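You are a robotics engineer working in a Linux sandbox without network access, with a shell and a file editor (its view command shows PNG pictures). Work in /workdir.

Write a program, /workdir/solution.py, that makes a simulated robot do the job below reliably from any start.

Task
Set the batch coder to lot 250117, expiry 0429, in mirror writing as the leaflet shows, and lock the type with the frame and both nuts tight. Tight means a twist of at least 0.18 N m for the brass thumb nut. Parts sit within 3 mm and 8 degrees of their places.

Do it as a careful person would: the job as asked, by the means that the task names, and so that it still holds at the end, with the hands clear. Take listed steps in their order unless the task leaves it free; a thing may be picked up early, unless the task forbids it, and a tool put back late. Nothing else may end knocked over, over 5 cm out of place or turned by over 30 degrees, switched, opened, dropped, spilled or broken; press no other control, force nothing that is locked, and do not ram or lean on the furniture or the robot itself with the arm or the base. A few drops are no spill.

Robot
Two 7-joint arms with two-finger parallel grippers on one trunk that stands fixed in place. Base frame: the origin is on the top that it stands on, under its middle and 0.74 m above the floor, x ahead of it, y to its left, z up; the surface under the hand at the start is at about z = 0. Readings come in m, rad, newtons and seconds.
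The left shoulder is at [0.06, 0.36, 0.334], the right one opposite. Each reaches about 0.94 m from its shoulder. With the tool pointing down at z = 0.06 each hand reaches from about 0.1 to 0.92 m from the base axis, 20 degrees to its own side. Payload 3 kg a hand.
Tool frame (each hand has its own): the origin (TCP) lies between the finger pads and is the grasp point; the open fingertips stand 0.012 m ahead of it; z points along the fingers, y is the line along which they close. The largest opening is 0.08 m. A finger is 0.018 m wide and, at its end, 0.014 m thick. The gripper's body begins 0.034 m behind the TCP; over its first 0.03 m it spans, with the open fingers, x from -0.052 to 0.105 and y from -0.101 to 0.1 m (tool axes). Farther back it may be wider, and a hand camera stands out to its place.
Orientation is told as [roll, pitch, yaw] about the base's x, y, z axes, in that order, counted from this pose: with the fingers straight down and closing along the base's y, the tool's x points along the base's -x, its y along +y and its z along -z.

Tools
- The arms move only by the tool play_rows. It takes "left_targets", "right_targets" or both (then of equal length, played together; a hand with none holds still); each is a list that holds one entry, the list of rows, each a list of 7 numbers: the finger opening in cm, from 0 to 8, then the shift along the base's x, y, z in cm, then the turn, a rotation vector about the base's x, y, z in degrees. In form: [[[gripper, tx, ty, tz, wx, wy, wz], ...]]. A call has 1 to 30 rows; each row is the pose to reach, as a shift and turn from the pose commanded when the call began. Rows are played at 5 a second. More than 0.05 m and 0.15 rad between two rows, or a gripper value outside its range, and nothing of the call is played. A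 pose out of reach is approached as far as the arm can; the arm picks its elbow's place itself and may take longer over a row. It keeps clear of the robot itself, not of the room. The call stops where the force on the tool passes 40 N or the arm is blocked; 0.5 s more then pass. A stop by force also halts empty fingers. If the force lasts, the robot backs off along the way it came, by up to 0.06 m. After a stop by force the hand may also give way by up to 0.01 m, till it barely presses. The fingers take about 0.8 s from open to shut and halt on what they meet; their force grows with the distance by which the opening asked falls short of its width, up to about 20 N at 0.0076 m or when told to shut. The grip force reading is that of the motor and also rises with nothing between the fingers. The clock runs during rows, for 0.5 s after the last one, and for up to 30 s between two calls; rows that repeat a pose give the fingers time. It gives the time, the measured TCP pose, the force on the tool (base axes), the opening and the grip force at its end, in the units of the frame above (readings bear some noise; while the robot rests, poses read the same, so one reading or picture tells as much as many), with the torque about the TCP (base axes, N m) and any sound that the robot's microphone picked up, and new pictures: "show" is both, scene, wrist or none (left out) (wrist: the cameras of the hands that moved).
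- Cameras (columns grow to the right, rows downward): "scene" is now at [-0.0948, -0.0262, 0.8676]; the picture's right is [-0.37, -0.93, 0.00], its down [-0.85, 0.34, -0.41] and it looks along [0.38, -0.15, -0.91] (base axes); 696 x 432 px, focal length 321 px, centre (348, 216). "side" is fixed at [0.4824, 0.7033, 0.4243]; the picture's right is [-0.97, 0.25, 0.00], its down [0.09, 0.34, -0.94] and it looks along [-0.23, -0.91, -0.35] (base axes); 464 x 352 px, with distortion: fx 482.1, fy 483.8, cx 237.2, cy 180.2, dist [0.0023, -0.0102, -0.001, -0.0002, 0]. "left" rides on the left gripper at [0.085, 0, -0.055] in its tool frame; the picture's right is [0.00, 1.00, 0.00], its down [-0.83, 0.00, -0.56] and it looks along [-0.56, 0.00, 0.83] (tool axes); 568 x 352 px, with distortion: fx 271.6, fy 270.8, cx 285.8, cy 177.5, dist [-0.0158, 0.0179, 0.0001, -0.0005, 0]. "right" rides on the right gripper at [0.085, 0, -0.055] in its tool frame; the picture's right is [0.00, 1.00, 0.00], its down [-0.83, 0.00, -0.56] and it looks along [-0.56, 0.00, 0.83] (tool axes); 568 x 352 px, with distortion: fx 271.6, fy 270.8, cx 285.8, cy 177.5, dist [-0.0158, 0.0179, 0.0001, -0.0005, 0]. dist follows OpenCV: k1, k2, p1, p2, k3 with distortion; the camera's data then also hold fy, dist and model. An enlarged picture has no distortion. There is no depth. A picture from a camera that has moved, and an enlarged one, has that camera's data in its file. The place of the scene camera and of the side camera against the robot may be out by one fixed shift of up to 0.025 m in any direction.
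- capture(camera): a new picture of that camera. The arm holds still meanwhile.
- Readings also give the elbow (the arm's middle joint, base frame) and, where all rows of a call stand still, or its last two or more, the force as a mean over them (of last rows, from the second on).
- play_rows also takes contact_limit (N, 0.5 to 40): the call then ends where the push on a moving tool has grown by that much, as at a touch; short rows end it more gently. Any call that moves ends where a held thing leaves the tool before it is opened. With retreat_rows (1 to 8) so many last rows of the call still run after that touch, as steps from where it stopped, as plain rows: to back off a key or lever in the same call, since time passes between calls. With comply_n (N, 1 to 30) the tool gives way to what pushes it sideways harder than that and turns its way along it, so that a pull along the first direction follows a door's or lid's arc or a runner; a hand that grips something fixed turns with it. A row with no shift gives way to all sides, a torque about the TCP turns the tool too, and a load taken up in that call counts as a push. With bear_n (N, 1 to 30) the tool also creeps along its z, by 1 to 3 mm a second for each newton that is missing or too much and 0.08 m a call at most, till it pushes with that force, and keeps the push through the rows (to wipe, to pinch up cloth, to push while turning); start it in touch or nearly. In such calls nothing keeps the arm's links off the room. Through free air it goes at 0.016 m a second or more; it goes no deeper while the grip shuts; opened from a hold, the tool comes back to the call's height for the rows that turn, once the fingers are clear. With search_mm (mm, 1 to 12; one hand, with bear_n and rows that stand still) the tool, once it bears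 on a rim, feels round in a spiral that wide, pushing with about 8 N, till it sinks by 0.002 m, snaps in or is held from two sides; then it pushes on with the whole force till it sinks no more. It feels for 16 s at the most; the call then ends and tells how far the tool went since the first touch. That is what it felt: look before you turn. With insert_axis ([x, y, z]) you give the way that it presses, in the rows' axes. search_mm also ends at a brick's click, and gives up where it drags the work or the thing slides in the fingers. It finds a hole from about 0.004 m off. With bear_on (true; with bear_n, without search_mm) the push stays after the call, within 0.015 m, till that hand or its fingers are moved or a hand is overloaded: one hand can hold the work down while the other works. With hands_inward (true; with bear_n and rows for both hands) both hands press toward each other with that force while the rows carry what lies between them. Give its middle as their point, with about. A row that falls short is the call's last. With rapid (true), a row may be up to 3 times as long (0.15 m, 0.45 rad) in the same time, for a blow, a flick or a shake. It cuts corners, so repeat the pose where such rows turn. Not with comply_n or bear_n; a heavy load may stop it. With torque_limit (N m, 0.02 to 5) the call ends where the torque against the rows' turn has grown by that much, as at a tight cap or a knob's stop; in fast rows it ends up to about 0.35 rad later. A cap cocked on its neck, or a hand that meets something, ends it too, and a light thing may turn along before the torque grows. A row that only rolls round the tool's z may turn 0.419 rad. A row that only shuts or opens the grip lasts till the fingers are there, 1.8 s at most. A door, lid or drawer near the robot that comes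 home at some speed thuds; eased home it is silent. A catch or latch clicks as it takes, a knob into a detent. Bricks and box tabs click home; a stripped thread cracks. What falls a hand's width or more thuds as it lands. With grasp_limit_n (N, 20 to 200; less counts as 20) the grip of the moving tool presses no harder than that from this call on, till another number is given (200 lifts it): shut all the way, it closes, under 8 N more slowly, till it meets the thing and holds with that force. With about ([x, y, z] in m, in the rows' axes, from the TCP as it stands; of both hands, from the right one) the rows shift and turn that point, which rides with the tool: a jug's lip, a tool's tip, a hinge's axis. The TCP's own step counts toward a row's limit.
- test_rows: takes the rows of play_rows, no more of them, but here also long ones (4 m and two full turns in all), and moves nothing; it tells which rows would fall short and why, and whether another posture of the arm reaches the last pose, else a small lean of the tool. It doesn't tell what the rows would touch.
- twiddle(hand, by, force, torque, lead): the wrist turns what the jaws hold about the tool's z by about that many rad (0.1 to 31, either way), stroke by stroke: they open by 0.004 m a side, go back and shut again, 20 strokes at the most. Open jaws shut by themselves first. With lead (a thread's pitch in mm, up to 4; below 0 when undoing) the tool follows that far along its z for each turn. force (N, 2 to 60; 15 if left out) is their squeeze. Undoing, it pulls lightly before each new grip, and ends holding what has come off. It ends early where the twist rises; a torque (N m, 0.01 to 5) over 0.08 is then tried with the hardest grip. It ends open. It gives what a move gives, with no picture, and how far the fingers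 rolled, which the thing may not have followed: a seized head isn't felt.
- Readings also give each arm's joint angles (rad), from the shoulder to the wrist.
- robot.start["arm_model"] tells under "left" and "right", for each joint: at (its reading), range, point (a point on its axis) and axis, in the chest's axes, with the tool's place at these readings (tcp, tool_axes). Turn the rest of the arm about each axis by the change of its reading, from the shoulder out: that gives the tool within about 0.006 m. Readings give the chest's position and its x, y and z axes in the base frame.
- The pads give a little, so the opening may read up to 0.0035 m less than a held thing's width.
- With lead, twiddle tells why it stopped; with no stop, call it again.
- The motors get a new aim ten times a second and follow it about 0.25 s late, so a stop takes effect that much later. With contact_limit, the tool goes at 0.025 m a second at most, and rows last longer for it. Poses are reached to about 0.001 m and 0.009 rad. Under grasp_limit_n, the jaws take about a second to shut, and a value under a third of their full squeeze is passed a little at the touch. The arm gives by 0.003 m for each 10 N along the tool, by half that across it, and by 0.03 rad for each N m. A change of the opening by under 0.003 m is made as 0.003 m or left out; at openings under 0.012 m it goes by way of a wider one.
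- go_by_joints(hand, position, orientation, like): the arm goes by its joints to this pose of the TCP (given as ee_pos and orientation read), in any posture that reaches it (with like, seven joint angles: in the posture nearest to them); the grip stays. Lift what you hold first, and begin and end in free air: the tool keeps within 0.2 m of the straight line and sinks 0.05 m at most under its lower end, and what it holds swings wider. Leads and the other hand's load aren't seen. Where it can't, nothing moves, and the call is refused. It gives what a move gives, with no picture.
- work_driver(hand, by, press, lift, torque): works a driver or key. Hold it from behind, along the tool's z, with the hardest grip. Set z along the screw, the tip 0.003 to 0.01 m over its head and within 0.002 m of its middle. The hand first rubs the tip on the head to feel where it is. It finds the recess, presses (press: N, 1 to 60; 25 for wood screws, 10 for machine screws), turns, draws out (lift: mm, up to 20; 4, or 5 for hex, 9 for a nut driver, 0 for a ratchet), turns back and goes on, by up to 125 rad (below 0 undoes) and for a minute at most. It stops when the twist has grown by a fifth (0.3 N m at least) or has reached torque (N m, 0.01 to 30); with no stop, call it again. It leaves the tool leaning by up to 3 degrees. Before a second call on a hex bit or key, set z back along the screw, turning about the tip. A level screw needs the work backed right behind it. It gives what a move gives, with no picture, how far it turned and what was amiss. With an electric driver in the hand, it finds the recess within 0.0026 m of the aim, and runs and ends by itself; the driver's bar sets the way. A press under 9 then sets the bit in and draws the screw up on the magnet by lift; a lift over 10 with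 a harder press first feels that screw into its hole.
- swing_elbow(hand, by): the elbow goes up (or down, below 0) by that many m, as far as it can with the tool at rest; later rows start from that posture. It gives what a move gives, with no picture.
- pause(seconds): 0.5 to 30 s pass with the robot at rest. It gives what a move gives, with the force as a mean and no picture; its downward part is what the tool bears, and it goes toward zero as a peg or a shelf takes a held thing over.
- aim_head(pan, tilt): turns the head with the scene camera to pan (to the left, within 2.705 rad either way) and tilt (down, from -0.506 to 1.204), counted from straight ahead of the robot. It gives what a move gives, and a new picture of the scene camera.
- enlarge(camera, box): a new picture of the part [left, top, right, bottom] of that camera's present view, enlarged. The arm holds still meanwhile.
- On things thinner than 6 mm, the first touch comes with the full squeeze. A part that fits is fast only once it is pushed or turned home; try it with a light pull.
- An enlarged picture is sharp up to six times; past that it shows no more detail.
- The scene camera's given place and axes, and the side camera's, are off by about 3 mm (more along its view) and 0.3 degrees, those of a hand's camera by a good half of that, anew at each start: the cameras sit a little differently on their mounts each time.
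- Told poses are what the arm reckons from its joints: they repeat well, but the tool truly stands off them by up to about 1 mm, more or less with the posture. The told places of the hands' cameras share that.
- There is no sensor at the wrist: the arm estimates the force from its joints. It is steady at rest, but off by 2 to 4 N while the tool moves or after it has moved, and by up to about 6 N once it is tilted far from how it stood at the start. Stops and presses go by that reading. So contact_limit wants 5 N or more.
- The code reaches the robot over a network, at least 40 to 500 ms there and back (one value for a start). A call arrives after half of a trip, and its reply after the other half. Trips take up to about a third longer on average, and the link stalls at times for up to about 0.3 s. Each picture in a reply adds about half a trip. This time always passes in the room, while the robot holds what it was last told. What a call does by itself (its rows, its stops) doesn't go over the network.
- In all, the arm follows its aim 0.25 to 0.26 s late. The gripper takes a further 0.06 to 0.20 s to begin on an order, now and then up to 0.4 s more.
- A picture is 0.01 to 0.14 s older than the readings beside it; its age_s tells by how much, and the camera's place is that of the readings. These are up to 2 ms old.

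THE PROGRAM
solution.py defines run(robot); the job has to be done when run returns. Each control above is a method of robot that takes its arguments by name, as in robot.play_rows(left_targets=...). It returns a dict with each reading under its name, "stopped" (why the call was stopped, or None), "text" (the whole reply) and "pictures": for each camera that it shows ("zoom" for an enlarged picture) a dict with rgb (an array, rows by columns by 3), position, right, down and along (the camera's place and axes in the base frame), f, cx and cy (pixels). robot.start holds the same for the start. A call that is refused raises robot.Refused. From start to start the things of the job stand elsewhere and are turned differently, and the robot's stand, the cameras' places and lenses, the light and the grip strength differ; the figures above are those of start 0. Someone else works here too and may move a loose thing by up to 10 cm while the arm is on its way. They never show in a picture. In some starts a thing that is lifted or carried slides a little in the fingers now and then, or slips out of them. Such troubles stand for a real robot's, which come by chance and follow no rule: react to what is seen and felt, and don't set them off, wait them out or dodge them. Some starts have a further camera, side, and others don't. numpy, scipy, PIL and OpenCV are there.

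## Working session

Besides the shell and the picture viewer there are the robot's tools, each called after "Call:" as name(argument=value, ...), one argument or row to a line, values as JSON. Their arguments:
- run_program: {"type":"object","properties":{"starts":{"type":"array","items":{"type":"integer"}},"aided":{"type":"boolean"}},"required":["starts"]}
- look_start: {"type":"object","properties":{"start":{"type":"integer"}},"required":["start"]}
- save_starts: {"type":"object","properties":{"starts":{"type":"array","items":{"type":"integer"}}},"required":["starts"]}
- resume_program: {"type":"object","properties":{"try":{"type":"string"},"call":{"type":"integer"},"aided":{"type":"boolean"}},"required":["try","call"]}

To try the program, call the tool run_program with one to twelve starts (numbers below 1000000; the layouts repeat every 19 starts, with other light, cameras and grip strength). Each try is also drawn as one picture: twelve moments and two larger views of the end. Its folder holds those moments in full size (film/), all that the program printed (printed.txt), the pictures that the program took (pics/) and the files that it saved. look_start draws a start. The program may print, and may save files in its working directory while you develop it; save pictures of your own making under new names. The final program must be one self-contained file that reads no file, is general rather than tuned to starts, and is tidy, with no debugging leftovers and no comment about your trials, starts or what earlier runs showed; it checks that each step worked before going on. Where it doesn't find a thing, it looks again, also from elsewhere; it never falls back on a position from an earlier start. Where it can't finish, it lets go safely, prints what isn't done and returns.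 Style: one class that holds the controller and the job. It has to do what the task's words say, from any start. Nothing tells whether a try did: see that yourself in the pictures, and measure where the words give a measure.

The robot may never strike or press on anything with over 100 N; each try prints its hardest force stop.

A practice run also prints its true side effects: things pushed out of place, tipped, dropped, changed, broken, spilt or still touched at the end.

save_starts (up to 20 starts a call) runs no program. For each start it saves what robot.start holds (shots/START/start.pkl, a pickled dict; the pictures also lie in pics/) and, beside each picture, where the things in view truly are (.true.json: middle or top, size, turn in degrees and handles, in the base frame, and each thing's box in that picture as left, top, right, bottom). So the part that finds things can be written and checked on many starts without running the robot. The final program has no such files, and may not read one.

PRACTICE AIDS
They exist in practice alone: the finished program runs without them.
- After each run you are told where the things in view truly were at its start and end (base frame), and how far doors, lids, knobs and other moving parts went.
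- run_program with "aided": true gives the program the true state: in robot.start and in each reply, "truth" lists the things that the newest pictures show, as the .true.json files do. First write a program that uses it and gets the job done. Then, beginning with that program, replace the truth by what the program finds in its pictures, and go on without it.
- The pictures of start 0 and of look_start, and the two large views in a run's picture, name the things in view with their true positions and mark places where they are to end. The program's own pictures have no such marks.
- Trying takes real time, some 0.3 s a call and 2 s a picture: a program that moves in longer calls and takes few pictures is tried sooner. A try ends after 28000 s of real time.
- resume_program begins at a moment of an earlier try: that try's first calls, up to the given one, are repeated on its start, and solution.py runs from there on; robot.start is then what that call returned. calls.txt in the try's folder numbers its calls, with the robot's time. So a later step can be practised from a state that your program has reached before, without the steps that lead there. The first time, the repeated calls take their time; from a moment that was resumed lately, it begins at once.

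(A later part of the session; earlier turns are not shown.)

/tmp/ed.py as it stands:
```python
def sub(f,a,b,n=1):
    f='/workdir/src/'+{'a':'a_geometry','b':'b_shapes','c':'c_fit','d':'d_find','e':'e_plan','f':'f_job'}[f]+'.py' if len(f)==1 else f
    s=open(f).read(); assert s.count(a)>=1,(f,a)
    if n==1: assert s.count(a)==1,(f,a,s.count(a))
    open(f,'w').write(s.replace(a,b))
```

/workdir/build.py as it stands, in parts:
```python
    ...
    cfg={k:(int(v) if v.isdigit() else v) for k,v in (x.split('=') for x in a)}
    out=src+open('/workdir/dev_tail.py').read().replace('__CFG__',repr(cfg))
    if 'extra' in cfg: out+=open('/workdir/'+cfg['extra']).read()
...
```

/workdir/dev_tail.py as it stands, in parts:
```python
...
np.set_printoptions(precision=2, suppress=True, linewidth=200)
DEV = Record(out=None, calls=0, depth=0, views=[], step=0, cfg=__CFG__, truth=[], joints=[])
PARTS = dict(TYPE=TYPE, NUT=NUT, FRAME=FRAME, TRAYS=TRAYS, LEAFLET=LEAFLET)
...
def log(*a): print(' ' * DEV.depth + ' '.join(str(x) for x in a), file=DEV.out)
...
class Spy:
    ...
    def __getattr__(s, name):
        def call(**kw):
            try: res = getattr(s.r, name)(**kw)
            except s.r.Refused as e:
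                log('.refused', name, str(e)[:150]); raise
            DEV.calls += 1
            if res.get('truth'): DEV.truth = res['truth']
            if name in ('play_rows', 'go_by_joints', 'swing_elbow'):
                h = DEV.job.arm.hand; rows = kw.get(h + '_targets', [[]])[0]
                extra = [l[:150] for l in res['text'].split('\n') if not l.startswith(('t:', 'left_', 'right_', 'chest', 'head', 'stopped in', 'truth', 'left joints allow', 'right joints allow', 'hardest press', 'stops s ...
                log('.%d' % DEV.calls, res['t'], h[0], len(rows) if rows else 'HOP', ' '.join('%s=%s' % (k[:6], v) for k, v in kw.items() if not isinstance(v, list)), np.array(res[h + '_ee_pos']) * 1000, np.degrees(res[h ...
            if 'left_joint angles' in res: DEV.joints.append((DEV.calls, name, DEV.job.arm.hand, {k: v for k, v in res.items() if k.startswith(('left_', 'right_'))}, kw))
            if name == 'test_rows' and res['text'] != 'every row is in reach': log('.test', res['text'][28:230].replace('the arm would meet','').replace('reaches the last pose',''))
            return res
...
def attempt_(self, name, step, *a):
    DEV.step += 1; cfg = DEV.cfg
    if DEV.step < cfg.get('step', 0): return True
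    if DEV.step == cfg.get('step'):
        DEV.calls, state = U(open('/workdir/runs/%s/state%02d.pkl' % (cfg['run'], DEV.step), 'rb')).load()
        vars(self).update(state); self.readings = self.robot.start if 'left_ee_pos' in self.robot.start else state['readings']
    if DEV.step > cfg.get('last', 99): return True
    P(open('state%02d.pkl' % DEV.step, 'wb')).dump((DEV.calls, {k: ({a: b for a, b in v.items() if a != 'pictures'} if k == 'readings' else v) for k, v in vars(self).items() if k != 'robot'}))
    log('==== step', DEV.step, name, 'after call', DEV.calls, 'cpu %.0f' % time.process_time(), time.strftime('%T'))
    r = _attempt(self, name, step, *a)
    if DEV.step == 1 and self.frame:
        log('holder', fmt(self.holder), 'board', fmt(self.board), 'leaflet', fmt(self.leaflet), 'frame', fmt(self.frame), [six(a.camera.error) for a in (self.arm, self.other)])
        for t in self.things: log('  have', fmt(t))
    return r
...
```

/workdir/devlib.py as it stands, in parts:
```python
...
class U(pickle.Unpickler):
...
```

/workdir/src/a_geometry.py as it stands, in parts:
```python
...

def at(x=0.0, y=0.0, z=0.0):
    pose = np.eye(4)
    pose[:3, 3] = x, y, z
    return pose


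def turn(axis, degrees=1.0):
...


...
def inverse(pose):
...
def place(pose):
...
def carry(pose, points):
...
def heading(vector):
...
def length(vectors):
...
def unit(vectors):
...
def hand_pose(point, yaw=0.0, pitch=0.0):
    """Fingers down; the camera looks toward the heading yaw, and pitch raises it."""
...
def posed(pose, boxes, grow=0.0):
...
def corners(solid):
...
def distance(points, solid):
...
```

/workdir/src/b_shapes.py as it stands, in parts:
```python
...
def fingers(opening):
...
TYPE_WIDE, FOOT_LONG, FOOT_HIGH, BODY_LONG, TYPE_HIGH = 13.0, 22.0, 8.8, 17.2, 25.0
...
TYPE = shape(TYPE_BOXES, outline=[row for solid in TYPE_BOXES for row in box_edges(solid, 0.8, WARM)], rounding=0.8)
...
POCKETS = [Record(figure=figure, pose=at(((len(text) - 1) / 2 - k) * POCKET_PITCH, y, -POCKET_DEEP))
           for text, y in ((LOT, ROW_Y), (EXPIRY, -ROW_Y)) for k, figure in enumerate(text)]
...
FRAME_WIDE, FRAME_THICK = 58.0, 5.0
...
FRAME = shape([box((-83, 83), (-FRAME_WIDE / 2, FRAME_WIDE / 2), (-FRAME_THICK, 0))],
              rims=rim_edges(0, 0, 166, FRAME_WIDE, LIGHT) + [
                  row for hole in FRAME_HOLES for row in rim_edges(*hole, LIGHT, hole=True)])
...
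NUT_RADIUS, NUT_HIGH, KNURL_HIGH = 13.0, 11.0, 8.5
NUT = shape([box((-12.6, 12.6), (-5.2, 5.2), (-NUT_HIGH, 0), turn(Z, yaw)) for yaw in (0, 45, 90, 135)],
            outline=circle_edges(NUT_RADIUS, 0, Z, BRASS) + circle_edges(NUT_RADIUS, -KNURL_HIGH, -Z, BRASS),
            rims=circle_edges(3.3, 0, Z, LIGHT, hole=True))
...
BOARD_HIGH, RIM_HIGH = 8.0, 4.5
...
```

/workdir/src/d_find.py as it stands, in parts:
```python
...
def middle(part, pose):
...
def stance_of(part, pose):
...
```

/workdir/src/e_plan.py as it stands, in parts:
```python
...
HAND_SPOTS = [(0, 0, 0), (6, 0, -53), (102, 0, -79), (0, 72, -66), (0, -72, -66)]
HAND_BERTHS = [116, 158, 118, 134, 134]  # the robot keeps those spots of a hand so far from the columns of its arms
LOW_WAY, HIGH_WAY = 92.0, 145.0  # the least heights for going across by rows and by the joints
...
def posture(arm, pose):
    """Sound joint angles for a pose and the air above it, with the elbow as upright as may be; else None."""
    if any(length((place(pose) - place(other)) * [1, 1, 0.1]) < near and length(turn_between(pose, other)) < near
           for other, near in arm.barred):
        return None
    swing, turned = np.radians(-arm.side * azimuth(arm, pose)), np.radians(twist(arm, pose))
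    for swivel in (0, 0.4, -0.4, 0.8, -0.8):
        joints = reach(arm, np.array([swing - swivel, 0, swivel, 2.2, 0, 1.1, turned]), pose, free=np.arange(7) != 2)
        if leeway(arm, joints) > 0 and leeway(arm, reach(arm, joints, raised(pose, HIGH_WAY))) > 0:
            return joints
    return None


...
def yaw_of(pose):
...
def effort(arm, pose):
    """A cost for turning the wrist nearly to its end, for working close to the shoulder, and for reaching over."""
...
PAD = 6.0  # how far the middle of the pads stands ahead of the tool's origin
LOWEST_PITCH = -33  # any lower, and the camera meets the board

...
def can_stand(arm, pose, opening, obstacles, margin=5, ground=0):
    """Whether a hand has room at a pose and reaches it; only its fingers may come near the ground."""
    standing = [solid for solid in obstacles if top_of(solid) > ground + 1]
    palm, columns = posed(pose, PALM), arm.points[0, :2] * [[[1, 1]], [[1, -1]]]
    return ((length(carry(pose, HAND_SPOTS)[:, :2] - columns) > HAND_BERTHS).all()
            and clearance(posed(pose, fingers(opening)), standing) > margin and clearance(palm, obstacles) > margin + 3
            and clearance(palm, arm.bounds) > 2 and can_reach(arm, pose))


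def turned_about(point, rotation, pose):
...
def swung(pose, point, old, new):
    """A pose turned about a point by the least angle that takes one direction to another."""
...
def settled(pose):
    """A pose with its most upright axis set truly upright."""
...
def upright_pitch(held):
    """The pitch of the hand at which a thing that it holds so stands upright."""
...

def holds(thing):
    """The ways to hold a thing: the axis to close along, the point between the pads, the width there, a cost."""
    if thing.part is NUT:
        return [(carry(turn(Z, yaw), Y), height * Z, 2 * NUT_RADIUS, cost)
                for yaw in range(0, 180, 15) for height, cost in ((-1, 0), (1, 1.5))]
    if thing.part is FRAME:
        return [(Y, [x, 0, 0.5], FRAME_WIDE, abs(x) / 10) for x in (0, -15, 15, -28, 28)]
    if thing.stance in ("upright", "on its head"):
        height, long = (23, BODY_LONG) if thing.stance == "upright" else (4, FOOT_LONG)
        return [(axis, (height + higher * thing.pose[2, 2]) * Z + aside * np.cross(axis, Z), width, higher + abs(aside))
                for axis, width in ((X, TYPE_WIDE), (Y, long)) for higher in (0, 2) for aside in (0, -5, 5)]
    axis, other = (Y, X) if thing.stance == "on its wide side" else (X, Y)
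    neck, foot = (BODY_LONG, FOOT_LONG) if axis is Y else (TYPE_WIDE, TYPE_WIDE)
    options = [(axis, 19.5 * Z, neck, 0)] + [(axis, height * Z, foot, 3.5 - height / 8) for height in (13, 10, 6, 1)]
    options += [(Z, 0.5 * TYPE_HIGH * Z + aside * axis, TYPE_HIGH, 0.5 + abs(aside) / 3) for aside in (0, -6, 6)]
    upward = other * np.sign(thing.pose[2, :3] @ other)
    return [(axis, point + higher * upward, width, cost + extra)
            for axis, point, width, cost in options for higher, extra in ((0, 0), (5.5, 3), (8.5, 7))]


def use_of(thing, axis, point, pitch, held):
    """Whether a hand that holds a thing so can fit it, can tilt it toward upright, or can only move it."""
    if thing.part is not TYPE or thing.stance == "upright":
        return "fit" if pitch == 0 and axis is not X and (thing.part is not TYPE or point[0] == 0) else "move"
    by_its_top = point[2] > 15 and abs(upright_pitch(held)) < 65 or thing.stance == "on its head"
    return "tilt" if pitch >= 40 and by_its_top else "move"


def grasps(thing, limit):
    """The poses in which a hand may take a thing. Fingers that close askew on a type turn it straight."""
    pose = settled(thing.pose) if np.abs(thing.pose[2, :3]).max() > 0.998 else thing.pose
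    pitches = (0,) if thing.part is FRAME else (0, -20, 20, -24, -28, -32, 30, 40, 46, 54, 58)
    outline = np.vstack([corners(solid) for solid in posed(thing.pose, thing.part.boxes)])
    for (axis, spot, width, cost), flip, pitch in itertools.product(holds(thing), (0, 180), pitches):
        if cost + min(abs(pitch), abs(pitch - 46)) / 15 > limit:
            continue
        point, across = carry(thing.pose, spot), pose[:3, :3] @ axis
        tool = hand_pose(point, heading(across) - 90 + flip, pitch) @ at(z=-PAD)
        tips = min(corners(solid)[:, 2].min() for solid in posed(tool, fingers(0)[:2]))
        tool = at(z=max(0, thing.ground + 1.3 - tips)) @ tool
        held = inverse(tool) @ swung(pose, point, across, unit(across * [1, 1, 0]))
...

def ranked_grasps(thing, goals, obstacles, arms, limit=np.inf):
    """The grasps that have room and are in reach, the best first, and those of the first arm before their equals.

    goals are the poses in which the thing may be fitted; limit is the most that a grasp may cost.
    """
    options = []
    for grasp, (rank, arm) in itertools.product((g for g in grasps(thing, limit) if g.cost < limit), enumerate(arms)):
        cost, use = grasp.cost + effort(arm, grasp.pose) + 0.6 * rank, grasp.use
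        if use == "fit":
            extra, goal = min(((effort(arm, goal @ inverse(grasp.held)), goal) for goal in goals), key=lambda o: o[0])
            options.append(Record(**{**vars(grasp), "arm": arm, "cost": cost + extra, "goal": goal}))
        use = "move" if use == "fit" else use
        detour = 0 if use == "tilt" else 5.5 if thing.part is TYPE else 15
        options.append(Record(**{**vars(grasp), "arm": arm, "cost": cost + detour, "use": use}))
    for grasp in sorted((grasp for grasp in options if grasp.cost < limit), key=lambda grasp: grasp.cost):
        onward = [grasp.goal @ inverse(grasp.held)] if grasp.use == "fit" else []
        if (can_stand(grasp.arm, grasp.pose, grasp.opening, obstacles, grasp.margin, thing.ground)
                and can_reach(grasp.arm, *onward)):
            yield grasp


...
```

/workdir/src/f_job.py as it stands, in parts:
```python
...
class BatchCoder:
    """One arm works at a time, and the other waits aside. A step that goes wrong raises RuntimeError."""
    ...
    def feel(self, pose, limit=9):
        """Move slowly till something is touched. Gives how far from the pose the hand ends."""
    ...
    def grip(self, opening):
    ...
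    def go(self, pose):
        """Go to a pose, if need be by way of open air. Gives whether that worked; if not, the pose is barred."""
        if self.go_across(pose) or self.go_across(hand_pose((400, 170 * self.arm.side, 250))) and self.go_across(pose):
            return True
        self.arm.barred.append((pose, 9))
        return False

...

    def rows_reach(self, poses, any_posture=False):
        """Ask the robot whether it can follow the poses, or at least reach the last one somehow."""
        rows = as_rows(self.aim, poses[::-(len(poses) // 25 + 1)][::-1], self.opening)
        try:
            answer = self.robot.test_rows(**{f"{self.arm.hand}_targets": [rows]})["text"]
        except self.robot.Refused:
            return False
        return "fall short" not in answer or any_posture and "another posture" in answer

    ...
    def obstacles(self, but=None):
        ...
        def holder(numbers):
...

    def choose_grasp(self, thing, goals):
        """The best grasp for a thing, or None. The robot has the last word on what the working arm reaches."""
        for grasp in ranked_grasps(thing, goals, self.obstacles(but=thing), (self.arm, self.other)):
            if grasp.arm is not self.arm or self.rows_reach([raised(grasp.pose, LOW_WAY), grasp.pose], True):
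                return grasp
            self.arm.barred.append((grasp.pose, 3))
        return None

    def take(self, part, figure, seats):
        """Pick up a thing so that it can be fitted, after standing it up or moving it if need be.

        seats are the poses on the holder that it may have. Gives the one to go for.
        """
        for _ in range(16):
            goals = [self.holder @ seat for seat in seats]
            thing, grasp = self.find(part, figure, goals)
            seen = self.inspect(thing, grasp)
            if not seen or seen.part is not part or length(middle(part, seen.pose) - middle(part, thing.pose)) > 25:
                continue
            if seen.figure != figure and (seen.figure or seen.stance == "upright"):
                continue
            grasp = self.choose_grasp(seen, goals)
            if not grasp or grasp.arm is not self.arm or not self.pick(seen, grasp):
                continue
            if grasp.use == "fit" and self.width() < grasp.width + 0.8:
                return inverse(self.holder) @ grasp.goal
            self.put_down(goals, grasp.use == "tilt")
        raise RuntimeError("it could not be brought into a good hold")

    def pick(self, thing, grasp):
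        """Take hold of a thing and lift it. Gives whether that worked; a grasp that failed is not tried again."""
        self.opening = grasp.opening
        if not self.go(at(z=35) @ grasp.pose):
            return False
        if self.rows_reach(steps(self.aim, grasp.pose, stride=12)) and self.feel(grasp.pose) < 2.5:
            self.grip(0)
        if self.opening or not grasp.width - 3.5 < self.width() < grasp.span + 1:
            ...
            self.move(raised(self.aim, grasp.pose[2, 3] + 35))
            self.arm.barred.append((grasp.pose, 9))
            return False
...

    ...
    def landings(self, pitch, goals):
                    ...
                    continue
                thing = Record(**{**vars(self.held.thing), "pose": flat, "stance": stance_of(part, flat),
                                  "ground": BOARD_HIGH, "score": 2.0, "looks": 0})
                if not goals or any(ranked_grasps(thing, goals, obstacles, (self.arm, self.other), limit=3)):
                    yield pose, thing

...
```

View /workdir/runs/034_start28/film.png

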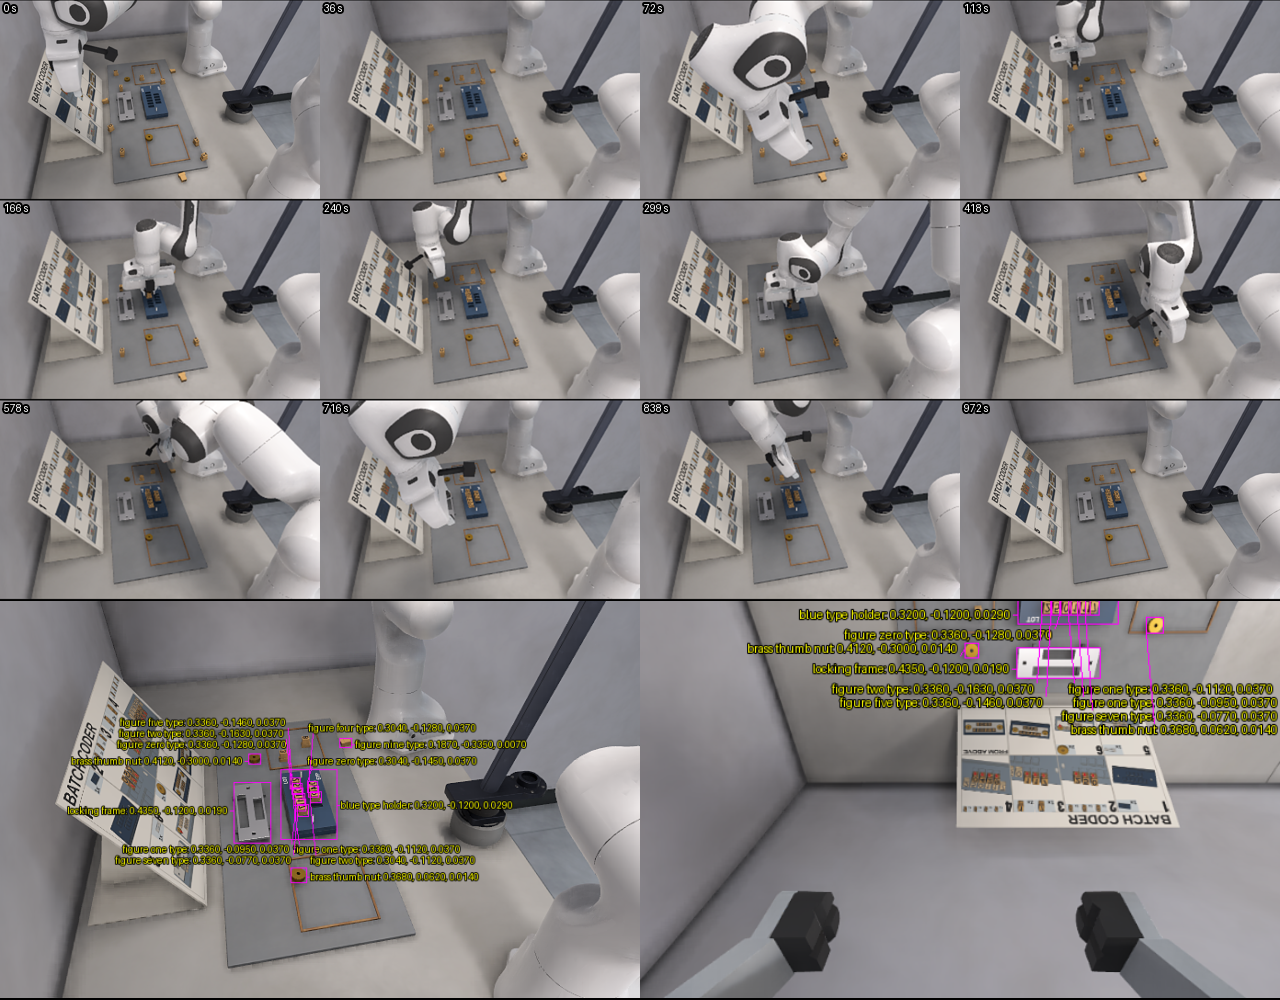

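```bash
cd /workdir && python3 - <<'E'
exec(open('/tmp/ed.py').read())
sub('e','''HAND_BERTHS = [116, 158, 118, 134, 134]  #''','''HAND_BERTHS = [118, 160, 120, 136, 136]  #''')
sub('e','''    return ((length(carry(pose, HAND_SPOTS)[:, :2] - columns) > HAND_BERTHS).all()
''','''    return ((length(carry(pose, HAND_SPOTS)[:, :2] - columns) - HAND_BERTHS).min() > margin
''')
sub('e','''           for other, near in arm.barred):''','''           for near, other in enumerate(arm.barred, 3)):  # the more have failed, the wider they are shunned''')
s=open('src/e_plan.py').read()
i=s.index('def holds(thing):'); j=s.index('def ranked_grasps')
s=s[:i]+'''def holds(thing):
    """The ways to hold a thing: the axis to close along, the point between the pads, the width there, a cost."""
    if thing.part is NUT:
        return [(carry(turn(Z, yaw), Y), -Z, 2 * NUT_RADIUS, 0) for yaw in range(0, 180, 15)]
    if thing.part is FRAME:
        return [(Y, [x, 0, 0.5], FRAME_WIDE, abs(x) / 10) for x in (0, -15, 15, -28, 28)]
    if thing.stance in ("upright", "on its head"):
        height, long = (23, BODY_LONG) if thing.stance == "upright" else (4, FOOT_LONG)
        return [(axis, height * Z + aside * np.cross(axis, Z), width, abs(aside))
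                for axis, width in ((X, TYPE_WIDE), (Y, long)) for aside in (0, -4, 4, -7, 7)]
    axis, neck, foot = (Y, BODY_LONG, FOOT_LONG) if thing.stance == "on its wide side" else (X, TYPE_WIDE, TYPE_WIDE)
    options = [(axis, 19.5 * Z, neck, 0)] + [(axis, height * Z, foot, 3.5 - height / 8) for height in (13, 10, 6, 1)]
    return options + [(Z, 0.5 * TYPE_HIGH * Z + aside * axis, TYPE_HIGH, 0.5 + abs(aside) / 3) for aside in (0, -6, 6)]


def use_of(thing, axis, point, pitch, held):
    """Whether a hand that holds a thing so can fit it, can tilt it toward upright, or can only move it."""
    if thing.part is not TYPE or thing.stance == "upright":
        return "fit" if pitch == 0 and axis is not X and (thing.part is not TYPE or point[0] == 0) else "move"
    by_its_top = point[2] > 15 and abs(upright_pitch(held)) < 65 or thing.stance == "on its head"
    return "tilt" if pitch >= 40 and by_its_top else "move"


def square_grasps(thing, outline, limit):
    """The grasps that close squarely on a thing, with the fingertips as deep as they should be, or less so."""
    pose = settled(thing.pose) if np.abs(thing.pose[2, :3]).max() > 0.998 else thing.pose
    pitches = (0,) if thing.part is FRAME else (0, -20, 20, -24, -28, -32, 30, 40, 46, 54, 58)
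    top = max(thing.ground + np.ptp(outline[:, 2]), outline[:, 2].max() - 1)
    for (axis, spot, width, cost), flip, pitch in itertools.product(holds(thing), (0, 180), pitches):
        if cost + min(abs(pitch), abs(pitch - 46)) / 15 > limit:
            continue
        point, across = carry(thing.pose, spot), pose[:3, :3] @ axis
        tool = hand_pose(point, heading(across) - 90 + flip, pitch) @ at(z=-PAD)
        tips = min(corners(solid)[:, 2].min() for solid in posed(tool, fingers(0)[:2]))
        deepest = max(tips, thing.ground + 1.3)
        for height, risk in ((deepest, 0), (top - 9, 1.5), (top - 5, 2.5), (top - 3.7, 9)):
            if not risk or height > deepest + 0.6:
                hand = at(z=height - tips) @ tool
                held = inverse(hand) @ swung(pose, point, across, unit(across * [1, 1, 0]))
                use = use_of(thing, axis, spot, pitch, held) if risk < 9 else "move"
                yield Record(use=use, pose=hand, point=point, held=held, width=width,
                             cost=cost + risk + abs(pitch - 46 * (use == "tilt")) / 15)


def grasps(thing, limit):
    """All grasps, with the fingers opened wider or less so. Fingers that close askew on a type turn it straight."""
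    outline = np.vstack([corners(solid) for solid in posed(thing.pose, thing.part.boxes)])
    for grasp in square_grasps(thing, outline, limit):
        for skew in (0, -11, 11, -22, 22) if thing.part is TYPE else (0,):
            askew = turned_about(grasp.point, turn(Z, skew), grasp.pose)
            span = 2 * np.abs((outline - grasp.point) @ askew[:3, 1]).max()
            for gap, margin, risk in ((6, 3, 0), (2.5, 1, 2), (2.5, -1, 12)):
                yield changed(grasp, pose=askew, span=span, opening=span + 2 * gap, margin=margin,
                              cost=grasp.cost + risk + abs(skew) / 8)


'''+s[j:]
open('src/e_plan.py','w').write(s)
sub('e','''        cost, use = grasp.cost + effort(arm, grasp.pose) + 0.6 * rank, grasp.use
''','''        cost, use = grasp.cost + effort(arm, grasp.pose) + rank * (0.6 + 2 * thing.looks), grasp.use
''')
sub('e','''Record(**{**vars(grasp), "arm": arm, "cost": cost + extra, "goal": goal})''','''changed(grasp, arm=arm, cost=cost + extra, goal=goal)''')
sub('e','''Record(**{**vars(grasp), "arm": arm, "cost": cost + detour, "use": use})''','''changed(grasp, arm=arm, cost=cost + detour, use=use)''')
sub('a','''def at(x=0.0''','''def changed(record, **fields):
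    return Record(**{**vars(record), **fields})


def at(x=0.0''')
sub('f','''                thing = Record(**{**vars(self.held.thing), "pose": flat, "stance": stance_of(part, flat),
                                  "ground": BOARD_HIGH, "score": 2.0, "looks": 0})
''','''                thing = changed(self.held.thing, pose=flat, stance=stance_of(part, flat), ground=BOARD_HIGH, score=2.0,
                                looks=0)
''')
sub('f','self.arm.barred.append((pose, 9))','self.arm.barred.append(pose)')
sub('f','self.arm.barred.append((grasp.pose, 9))','self.arm.barred.append(grasp.pose)')
s=open('src/f_job.py').read()
i=s.index('    def choose_grasp'); j=s.index('    def take(')
s=s[:i]+'''    def choose_grasp(self, thing, goals):
        return next(ranked_grasps(thing, goals, self.obstacles(but=thing), (self.arm, self.other)), None)

'''+s[j:]
open('src/f_job.py','w').write(s)
sub('f','''    def rows_reach(self, poses, any_posture=False):
        """Ask the robot whether it can follow the poses, or at least reach the last one somehow."""''','''    def rows_reach(self, poses):
        """Ask the robot whether it can follow the poses."""''')
sub('f','''        return "fall short" not in answer or any_posture and "another posture" in answer''','''        return "fall short" not in answer''')
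sub('f','self.feel(grasp.pose) < 2.5:\n            self.grip(0)','self.feel(grasp.pose) < 4:\n            self.grip(0)')
E
cat > /tmp/t9b.py <<'E'
import sys,time; sys.path.insert(0,'/workdir')
from devlib import *
def show(run,step,sel,goalk,dx=0):
    calls,state=U(open('/workdir/runs/%s/state%02d.pkl'%(run,step),'rb')).load()
    job=BatchCoder.__new__(BatchCoder); vars(job).update(state)
    for a in (job.arm,job.other): a.barred=[]
    for t in [t for t in job.things if sel(t)]:
      t.pose=at(dx)@t.pose
      print(t.stance,t.figure,middle(t.part,t.pose)); t0=time.time()
      for g in itertools.islice(ranked_grasps(t,[job.holder@POCKETS[goalk].pose],job.obstacles(but=t),(job.arm,job.other)),5):
        print('  ',g.use,g.arm.hand,place(g.pose).round(1),'y%d p%d c%.1f m%d w%d o%d'%(yaw_of(g.pose)%360,round(upright_pitch(inverse(g.pose))),g.cost,g.margin,g.width,g.opening),'%.1fs'%(time.time()-t0))
for dx in (0,-1.5):
  show('034_start28',11,lambda t:'side' in t.stance,9,dx)
  show('034_start20',5,lambda t:t.figure=='1' or 'side' in t.stance,3,dx)
E
python3 /tmp/t9b.py
```

```text
on its wide side None [ 187.19 -334.68    6.18]
   move left [ 200.7 -334.    23.1] y182 p-20 c25.8 m1 w22 o27 2.3s
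   move left [ 195.7 -333.9   23.1] y193 p-20 c26.3 m1 w22 o29 2.4s
   move left [ 189.3 -333.5   23.3] y204 p-28 c26.8 m1 w22 o35 2.5s
   move left [ 200.7 -333.7   23.1] y193 p-20 c26.9 m1 w22 o31 2.6s
   move left [ 191.9 -333.5   23.3] y204 p-24 c27.0 m1 w22 o33 2.6s
on its wide side None [462.32 235.15   6.17]
   move right [459.8 235.2  14.9] y179 p30 c11.4 m3 w22 o34 1.1s
   move left [459.8 235.2  14.9] y179 p30 c11.8 m3 w22 o34 1.2s
   move left [467.3 235.1  21.8] y359 p-20 c12.6 m1 w17 o27 1.4s
   move left [460.8 235.2  21.8] y359 p-20 c12.6 m3 w22 o34 1.4s
   move right [459.8 235.2  17.9] y179 p30 c12.9 m3 w22 o34 1.5s
upright 1 [176.4  357.12  19.98]
   move right [184.3 353.2  34. ] y334 p54 c18.0 m1 w17 o27 1.0s
   move right [184.5 353.1  40.6] y334 p58 c18.7 m3 w17 o34 1.1s
   move right [181.2 355.8  40.6] y345 p58 c18.8 m1 w17 o29 1.1s
   move left [181.2 355.8  40.6] y345 p58 c18.9 m1 w17 o29 1.1s
   move left [184.3 353.2  34. ] y334 p54 c19.0 m1 w17 o27 1.2s
on its wide side 0 [ 407.76 -145.7    13.71]
   tilt right [ 396.9 -145.7   22.7] y179 p40 c3.1 m3 w17 o34 0.8s
   tilt left [ 396.9 -145.7   22.7] y179 p40 c3.8 m3 w17 o34 0.8s
   tilt right [ 397.2 -144.2   22.7] y157 p40 c4.4 m3 w17 o47 0.8s
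   tilt right [ 396.9 -145.7   26.1] y179 p40 c4.6 m3 w17 o34 0.8s
   tilt right [ 397.  -146.4   22.7] y190 p40 c5.0 m3 w17 o41 0.8s
on its wide side None [ 185.69 -334.68    6.18]
   move left [ 199.2 -334.    23.1] y182 p-20 c25.8 m1 w22 o27 2.4s
   move left [ 199.2 -333.7   23.1] y193 p-20 c26.9 m1 w22 o31 2.6s
   move left [ 190.8 -333.4   23.3] y204 p-28 c27.1 m1 w22 o33 2.7s
   move left [ 194.4 -333.4   23.3] y204 p-24 c27.5 m1 w22 o35 2.8s
   move left [ 199.2 -334.4   23.1] y171 p-20 c27.5 m1 w22 o31 2.8s
on its wide side None [460.82 235.15   6.17]
   move left [465.8 235.1  21.8] y359 p-20 c10.6 m3 w17 o34 0.7s
   move right [465.8 235.1  21.8] y359 p-20 c11.4 m3 w17 o34 0.9s
   move right [464.8 235.1  21.9] y179 p30 c12.0 m3 w17 o34 1.1s
   move left [464.8 235.1  21.9] y179 p30 c12.3 m3 w17 o34 1.2s
   move left [465.8 235.1  21.8] y359 p-20 c12.6 m1 w17 o27 1.3s
upright 1 [174.9  357.12  19.98]
   move right [183.  353.1  36.6] y334 p58 c19.7 m1 w17 o27 1.0s
   move left [185.5 351.9  34. ] y334 p54 c20.0 m3 w17 o34 1.1s
   move left [179.9 356.8  40.6] y356 p58 c20.2 m1 w17 o30 1.1s
   move left [183.  353.1  36.6] y334 p58 c20.6 m1 w17 o27 1.2s
   move right [183.  353.1  40.6] y334 p58 c20.7 m1 w17 o27 1.2s
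on its wide side 0 [ 406.26 -145.7    13.71]
   tilt right [ 395.4 -145.7   22.7] y179 p40 c3.1 m3 w17 o34 0.5s
   tilt left [ 395.4 -145.7   22.7] y179 p40 c3.8 m3 w17 o34 0.5s
   tilt right [ 395.7 -144.2   22.7] y157 p40 c4.4 m3 w17 o47 0.5s
   tilt right [ 395.4 -145.7   26.1] y179 p40 c4.6 m3 w17 o34 0.5s
   tilt right [ 395.5 -146.4   22.7] y190 p40 c5.0 m3 w17 o41 0.5s
```

```bash
cd /workdir && python3 - <<'E'
exec(open('/tmp/ed.py').read())
sub('e','''                yield Record(use=use, pose=hand, point=point, held=held, width=width,
                             cost=cost + risk + abs(pitch - 46 * (use == "tilt")) / 15)
''','''                touch = np.any([distance(PAD_SPOTS, solid) == 0 for solid in posed(held, thing.part.boxes)], 0).sum()
                yield Record(use=use, pose=hand, point=point, held=held, width=width, cost=cost + risk
                             + max(0, 18 / (touch + 1) - 1) + abs(pitch - 46 * (use == "tilt")) / 15)
''')
sub('e','''LOWEST_PITCH =''','''PAD_SPOTS = [(x, 0, z) for x in range(-6, 7, 3) for z in range(-3, 12, 2)]
LOWEST_PITCH =''')
sub('e','(top - 5, 2.5), (top - 3.7, 9)','(top - 5, 2), (top - 3.7, 6)')
sub('e','if risk < 9 else','if risk < 6 else')
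E
python3 /tmp/t9b.py
```

```text
on its wide side None [ 187.19 -334.68    6.18]
   move left [ 195.7 -333.9   23.1] y193 p-20 c26.8 m1 w22 o29 2.4s
   move left [ 189.3 -333.5   23.3] y204 p-28 c27.3 m1 w22 o35 2.6s
   move left [ 191.9 -333.5   23.3] y204 p-24 c27.5 m1 w22 o33 2.6s
   move left [ 192.3 -333.4   23.3] y204 p-28 c27.6 m1 w22 o33 2.7s
   move left [ 195.6 -333.5   23.1] y204 p-20 c27.8 m1 w22 o35 2.7s
on its wide side None [462.32 235.15   6.17]
   move right [459.8 235.2  14.9] y179 p30 c11.4 m3 w22 o34 1.0s
   move left [459.8 235.2  14.9] y179 p30 c11.8 m3 w22 o34 1.0s
   move right [459.8 235.2  17.9] y179 p30 c13.0 m3 w22 o34 1.4s
   move right [459.8 235.2  14.9] y179 p30 c13.4 m1 w22 o27 1.6s
   move left [459.8 235.2  17.9] y179 p30 c13.4 m3 w22 o34 1.6s
upright 1 [176.4  357.12  19.98]
   move right [184.3 353.2  34. ] y334 p54 c18.2 m1 w17 o27 1.1s
   move left [184.3 353.2  34. ] y334 p54 c19.1 m1 w17 o27 1.3s
   move right [187.  351.9  34. ] y334 p54 c19.6 m3 w17 o34 1.4s
   move right [184.5 353.1  36.6] y334 p58 c20.5 m1 w17 o27 1.5s
   move right [184.3 353.2  36.7] y334 p54 c20.5 m1 w17 o27 1.5s
on its wide side 0 [ 407.76 -145.7    13.71]
   tilt right [ 396.9 -145.7   22.7] y179 p40 c3.1 m3 w17 o34 0.6s
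   tilt left [ 396.9 -145.7   22.7] y179 p40 c3.8 m3 w17 o34 0.6s
   tilt right [ 397.2 -144.2   22.7] y157 p40 c4.4 m3 w17 o47 0.6s
   tilt right [ 397.  -146.4   22.7] y190 p40 c5.0 m3 w17 o41 0.6s
   tilt right [ 396.9 -145.7   22.7] y179 p40 c5.1 m1 w17 o27 0.6s
on its wide side None [ 185.69 -334.68    6.18]
   move left [ 190.8 -333.4   23.3] y204 p-28 c27.6 m1 w22 o33 3.1s
   move left [ 194.4 -333.4   23.3] y204 p-24 c28.0 m1 w22 o35 3.2s
   move left [ 194.7 -333.2   23.3] y204 p-28 c28.1 m1 w22 o35 3.2s
   move left [ 194.5 -335.2   23.3] y160 p-24 c29.5 m1 w22 o35 3.5s
   move left [ 194.8 -335.3   23.3] y160 p-28 c29.9 m1 w22 o35 3.6s
on its wide side None [460.82 235.15   6.17]
   move left [465.8 235.1  21.8] y359 p-20 c11.7 m3 w17 o34 1.2s
   move right [465.8 235.1  21.8] y359 p-20 c12.4 m3 w17 o34 1.5s
   move right [458.3 235.2  17.9] y179 p30 c13.0 m3 w22 o34 1.7s
   move right [464.8 235.1  17.9] y179 p30 c13.2 m1 w17 o27 1.8s
   move right [458.3 235.2  14.9] y179 p30 c13.4 m1 w22 o27 1.9s
upright 1 [174.9  357.12  19.98]
   move right [183.  353.1  36.6] y334 p58 c20.5 m1 w17 o27 1.1s
   move left [185.5 351.9  34. ] y334 p54 c20.6 m3 w17 o34 1.1s
   move left [183.  353.1  36.6] y334 p58 c21.4 m1 w17 o27 1.2s
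   move right [185.5 351.9  34. ] y334 p54 c21.6 m1 w17 o27 1.2s
   move left [179.9 356.8  40.6] y356 p58 c22.3 m1 w17 o30 1.3s
on its wide side 0 [ 406.26 -145.7    13.71]
   tilt right [ 395.4 -145.7   22.7] y179 p40 c3.1 m3 w17 o34 0.7s
   tilt left [ 395.4 -145.7   22.7] y179 p40 c3.8 m3 w17 o34 0.7s
   tilt right [ 395.7 -144.2   22.7] y157 p40 c4.4 m3 w17 o47 0.7s
   tilt right [ 395.5 -146.4   22.7] y190 p40 c5.0 m3 w17 o41 0.7s
   tilt right [ 395.4 -145.7   22.7] y179 p40 c5.1 m1 w17 o27 0.7s
```

```bash
cd /workdir && python3 - <<'E'
exec(open('/tmp/ed.py').read())
sub('/workdir/dev_tail.py','''            DEV.calls += 1
''','''            DEV.calls += 1
            if DEV.calls - DEV.began > DEV.cfg.get('most', 330): raise TimeoutError('step too long')
''')
sub('/workdir/dev_tail.py','''    log('==== step',''','''    DEV.began = DEV.calls
    log('==== step',''')
sub('/workdir/dev_tail.py','calls=0,','calls=0, began=0,')
E
python3 build.py
```

```text
1586 lines
```

Call:
run_program(
  starts=[39,47,19,35],
)

```text
start 39: the program ran to its end; ended at 1509 s after 1085 calls; force stops 0; side effects: none; picture: runs/035_start39/film.png
truly, at the start (base frame, m): blue type holder middle [0.27, 0.08, 0.029], turned -90.0 degrees; figure zero type middle [0.351, 0.388, 0.021], turned 101.0 degrees; figure zero type middle [0.464, 0.102, 0.007], turned 5.0 degrees; figure one type middle [0.463, 0.235, 0.007], turned 177.0 degrees; figure one type middle [0.177, 0.357, 0.021], turned -26.0 degrees; figure two type middle [0.187, 0.18, 0.021], turned 87.0 degrees; figure two type middle [0.16, 0.13, 0.021], turned -82.0 degrees; figure four type middle [0.377, -0.045, 0.021], turned -72.0 degrees; figure five type middle [0.287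, -0.269, 0.007], turned 41.0 degrees; figure seven type middle [0.183, 0.021, 0.021], turned -94.0 degrees; figure nine type middle [0.159, -0.07, 0.021], turned 113.0 degrees; locking frame middle [0.385, 0.08, 0.019], turned -90.0 degrees; brass thumb nut middle [0.359, 0.227, 0.014], turned 138.0 degrees; brass thumb nut middle [0.408, 0.193, 0.014], turned 86.0 degrees; coder leaflet middle [0.575, 0.08, 0.133], turned -90.0 degrees; figure three type middle [0.295, -0.089, 0.021], turned -88.0 degrees
truly, at the end (base frame, m): blue type holder middle [0.27, 0.08, 0.029], turned -90.0 degrees; figure zero type middle [0.286, 0.072, 0.037], turned 90.0 degrees; figure zero type middle [0.254, 0.055, 0.037], turned -90.0 degrees; figure one type middle [0.287, 0.106, 0.037], turned -90.0 degrees; figure one type middle [0.287, 0.089, 0.037], turned -90.0 degrees; figure two type middle [0.286, 0.038, 0.037], turned -90.0 degrees; figure two type middle [0.255, 0.089, 0.037], turned -90.0 degrees; figure four type middle [0.254, 0.072, 0.037], turned -90.0 degrees; figure five type middle [0.286, 0.055, 0.037], turned -90.0 degrees; figure seven type middle [0.287, 0.123, 0.037], turned -90.0 degrees; figure nine type middle [0.255, 0.106, 0.037], turned -90.0 degrees; locking frame middle [0.27, 0.08, 0.036], turned -90.0 degrees; brass thumb nut middle [0.271, 0.149, 0.043], turned -49.0 degrees; brass thumb nut middle [0.408, 0.193, 0.014], turned 86.0 degrees
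Trouble with type 5, a 1: there is no room to put it down
Trouble with type 10, a 9: no way is free
Trouble with type 10, a 9: no way is free
Trouble with type 10, a 9: no way is free
Trouble with nut 1: it stands -0.0 mm over its seat, at a twist of 0.08 N m
Trouble with nut 1: the nut does not show on its stud
Trouble with nut 1: the nut does not show on its stud
Trouble with nut 1: the nut does not show on its stud
Trouble with nut 1: the nut does not show on its stud
Trouble with nut 1: the nut does not show on its stud
Not done: nut 1; nut 2

start 47: the program ran to its end; ended at 1251 s after 752 calls; force stops 0; side effects: none; picture: runs/035_start47/film.png
truly, at the start (base frame, m): blue type holder middle [0.32, -0.12, 0.029], turned -90.0 degrees; figure zero type middle [0.465, 0.111, 0.021], turned -10.0 degrees; figure zero type middle [0.498, -0.005, 0.021], turned -60.0 degrees; figure one type middle [0.444, -0.233, 0.021], turned -5.0 degrees; figure one type middle [0.29, 0.231, 0.007], turned -144.0 degrees; figure two type middle [0.212, 0.116, 0.021], turned 13.0 degrees; figure two type middle [0.205, 0.18, 0.021], turned -76.0 degrees; figure four type middle [0.516, -0.169, 0.01], turned -88.0 degrees; figure five type middle [0.46, -0.352, 0.021], turned -84.0 degrees; figure seven type middle [0.255, -0.244, 0.021], turned 95.0 degrees; figure nine type middle [0.186, -0.335, 0.007], turned -1.0 degrees; locking frame middle [0.435, -0.12, 0.019], turned -90.0 degrees; brass thumb nut middle [0.368, 0.062, 0.014], turned 115.0 degrees; brass thumb nut middle [0.412, -0.3, 0.014], turned -166.0 degrees; figure three type middle [0.345, -0.289, 0.021], turned -88.0 degrees; coder leaflet middle [0.625, -0.12, 0.133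], turned -90.0 degrees
truly, at the end (base frame, m): blue type holder middle [0.32, -0.12, 0.029], turned -90.0 degrees; figure zero type middle [0.335, -0.129, 0.037], turned 90.0 degrees; figure zero type middle [0.304, -0.146, 0.037], turned -90.0 degrees; figure one type middle [0.335, -0.112, 0.037], turned -90.0 degrees; figure one type middle [0.335, -0.094, 0.037], turned -90.0 degrees; figure two type middle [0.303, -0.112, 0.037], turned -90.0 degrees; figure two type middle [0.336, -0.163, 0.037], turned -90.0 degrees; figure four type middle [0.303, -0.129, 0.037], turned -90.0 degrees; figure five type middle [0.336, -0.145, 0.037], turned -90.0 degrees; figure seven type middle [0.335, -0.078, 0.037], turned -90.0 degrees; figure nine type middle [0.303, -0.095, 0.037], turned -90.0 degrees; locking frame middle [0.319, -0.12, 0.036], turned -90.0 degrees; brass thumb nut middle [0.319, -0.051, 0.043], turned 145.0 degrees; brass thumb nut middle [0.412, -0.3, 0.014], turned -166.0 degrees
Trouble with type 3, a 0: it slipped out of the fingers
Trouble with nut 1: stopped in row 6 (left hand): the torque grew by the amount asked; the commanded pose is now the measured one
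Trouble with nut 1: the nut does not show on its stud
Trouble with nut 1: the nut does not show on its stud
Trouble with nut 1: the nut does not show on its stud
Trouble with nut 1: the nut does not show on its stud
Trouble with nut 1: the nut does not show on its stud
Not done: nut 1; nut 2

start 19: the program ran to its end; ended at 1424 s after 918 calls; force stops 3, the hardest at 40 N; side effects: none; picture: runs/035_start19/film.png
truly, at the start (base frame, m): blue type holder middle [0.306, -0.02, 0.029], turned 87.0 degrees; figure zero type middle [0.449, 0.174, 0.021], turned -8.0 degrees; figure zero type middle [0.345, 0.145, 0.021], turned -84.0 degrees; figure one type middle [0.488, 0.006, 0.021], turned -5.0 degrees; figure one type middle [0.183, 0.104, 0.007], turned -80.0 degrees; figure two type middle [0.21, 0.221, 0.021], turned -161.0 degrees; figure two type middle [0.278, -0.183, 0.021], turned 131.0 degrees; figure four type middle [0.479, -0.212, 0.021], turned 154.0 degrees; figure five type middle [0.493, -0.306, 0.021], turned 12.0 degrees; figure seven type middle [0.218, -0.399, 0.021], turned 36.0 degrees; figure nine type middle [0.188, -0.282, 0.007], turned 95.0 degrees; locking frame middle [0.435, -0.07, 0.019], turned -90.0 degrees; brass thumb nut middle [0.409, -0.192, 0.014], turned 134.0 degrees; brass thumb nut middle [0.4, -0.284, 0.014], turned 171.0 degrees; coder leaflet middle [0.616, -0.075, 0.133], turned -91.0 degrees; coder work board middle [0.35, -0.07, 0.008], turned -90.0 degrees
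truly, at the end (base frame, m): blue type holder middle [0.306, -0.02, 0.029], turned 87.0 degrees; figure zero type middle [0.291, -0.01, 0.038], turned 86.0 degrees; figure zero type middle [0.324, 0.005, 0.038], turned -94.0 degrees; figure one type middle [0.29, -0.027, 0.038], turned 86.0 degrees; figure one type middle [0.289, -0.045, 0.037], turned 86.0 degrees; figure two type middle [0.322, -0.029, 0.038], turned 86.0 degrees; figure two type middle [0.293, 0.023, 0.038], turned 86.0 degrees; figure four type middle [0.323, -0.012, 0.038], turned 86.0 degrees; figure five type middle [0.292, 0.006, 0.038], turned 86.0 degrees; figure seven type middle [0.288, -0.061, 0.037], turned 86.0 degrees; figure nine type middle [0.321, -0.046, 0.037], turned 86.0 degrees; locking frame middle [0.307, -0.019, 0.036], turned 86.0 degrees; brass thumb nut middle [0.409, -0.192, 0.014], turned 134.0 degrees; brass thumb nut middle [0.302, -0.089, 0.044], turned -54.0 degrees; coder work board middle [0.35, -0.07, 0.008], turned -90.0 degrees
Trouble with finding the holder and the frame: the views of the holder disagree
Trouble with type 5, a 1: it slipped out of the fingers
Trouble with nut 1: it stands -0.5 mm over its seat, at a twist of 0.12 N m
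Trouble with nut 1: stopped in row 1 (right hand): the force on the tool passed its limit at 40 N (the readings are from after the stop); the commanded pose is now the measured one
Trouble with nut 1: stopped in row 5 (right hand): the force on the tool passed its limit at 40 N (the readings are from after the stop); the commanded pose is now the measured one
self.scan()
    ~~~~~~~~~^^
  File "solution.py", line 1243, in scan
    self.identify(spots[0])
    ~~~~~~~~~~~~~^^^^^^^^^^
  File "solution.py", line 1637, in outer
    try: r = inner(self, *a, **k)
             ~~~~~^^^^^^^^^^^^^^^
  File "solution.py", line 1248, in identify
    view = self.look(point + 24 * np.vstack([np.eye(3), -np.eye(3)]))
  File "solution.py", line 1648, in look_
    v = _look(self, points); v.n = DEV.calls; v.fits = []
  File "solution.py", line 1129, in look
    picture = self.robot.enlarge(camera=self.arm.hand, box=window)["pictures"]["zoom"]
              ~~~~~~~~~~~~~~~~~~^^^^^^^^^^^^^^^^^^^^^^^^^^^^^^^^^^
  File "solution.py", line 1619, in call
    if DEV.calls - DEV.began > DEV.cfg.get('most', 330): raise TimeoutError('step too long')
                                                         ^^^^^^^^^^^^^^^^^^^^^^^^^^^^^^^^^^^
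TimeoutError: step too long

start 35: the program ran to its end; ended at 648 s after 490 calls; force stops 1, the hardest at 40 N; side effects: none; picture: runs/035_start35/film.png
truly, at the start (base frame, m): blue type holder middle [0.32, -0.07, 0.029], turned -90.0 degrees; figure zero type middle [0.484, 0.188, 0.021], turned 64.0 degrees; figure zero type middle [0.405, 0.044, 0.021], turned 88.0 degrees; figure one type middle [0.347, 0.134, 0.021], turned -81.0 degrees; figure one type middle [0.099, 0.135, 0.013], turned -129.0 degrees; figure two type middle [0.206, -0.135, 0.021], turned 20.0 degrees; figure two type middle [0.286, 0.044, 0.021], turned 126.0 degrees; figure four type middle [0.397, -0.194, 0.021], turned 133.0 degrees; figure five type middle [0.391, -0.372, 0.021], turned 68.0 degrees; figure seven type middle [0.217, -0.38, 0.021], turned 61.0 degrees; figure nine type middle [0.183, -0.191, 0.007], turned 102.0 degrees; locking frame middle [0.435, -0.07, 0.019], turned -90.0 degrees; brass thumb nut middle [0.468, 0.111, 0.014], turned -5.0 degrees; brass thumb nut middle [0.472, -0.24, 0.014], turned -123.0 degrees; coder leaflet middle [0.616, -0.168, 0.133], turned -91.0 degrees; figure three type middle [0.345, -0.239, 0.021], turned -88.0 degrees
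truly, at the end (base frame, m): blue type holder middle [0.32, -0.07, 0.029], turned -90.0 degrees; figure zero type middle [0.336, -0.078, 0.037], turned -90.0 degrees; figure zero type middle [0.405, 0.044, 0.021], turned 88.0 degrees; figure one type middle [0.336, -0.061, 0.037], turned -89.0 degrees; figure one type middle [0.099, 0.135, 0.013], turned -129.0 degrees; figure two type middle [0.336, -0.113, 0.037], turned -89.0 degrees; figure two type middle [0.286, 0.044, 0.021], turned 126.0 degrees; figure four type middle [0.397, -0.194, 0.021], turned 133.0 degrees; figure five type middle [0.336, -0.096, 0.037], turned -90.0 degrees; figure seven type middle [0.217, -0.38, 0.021], turned 61.0 degrees; figure nine type middle [0.436, 0.174, 0.021], turned 120.0 degrees; locking frame middle [0.435, -0.07, 0.019], turned -90.0 degrees; brass thumb nut middle [0.468, 0.111, 0.014], turned -5.0 degrees; brass thumb nut middle [0.472, -0.24, 0.014], turned -123.0 degrees; figure three type middle [0.345, -0.239, 0.021], turned -88.0 degrees; figure eight type middle [0.285, -0.285, 0.021], turned -93.0 degrees
Trouble with type 5, a 1: none is to be seen that the hands can get at
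Trouble with type 5, a 1: none is to be seen that the hands can get at
Trouble with type 5, a 1: none is to be seen that the hands can get at
Trouble with type 5, a 1: none is to be seen that the hands can get at
~~~^^^^^^
  File "solution.py", line 1633, in outer
    r = inner(self, *a, **k)
  File "solution.py", line 1033, in go
    if self.go_across(pose) or self.go_across(hand_pose((400, 170 * self.arm.side, 250))) and self.go_across(pose):
       ~~~~~~~~~~~~~~^^^^^^
  File "solution.py", line 1046, in go_across
    self.follow(way)
    ~~~~~~~~~~~^^^^^
  File "solution.py", line 1007, in follow
    stopped = self.play(poses)
  File "solution.py", line 1000, in play
    stopped = self.note(self.robot.play_rows(**targets, **options), None if "bear_n" in options else some[-1])
                        ~~~~~~~~~~~~~~~~~~~~^^^^^^^^^^^^^^^^^^^^^^
  File "solution.py", line 1619, in call
    if DEV.calls - DEV.began > DEV.cfg.get('most', 330): raise TimeoutError('step too long')
                                                         ^^^^^^^^^^^^^^^^^^^^^^^^^^^^^^^^^^^
TimeoutError: step too long
```

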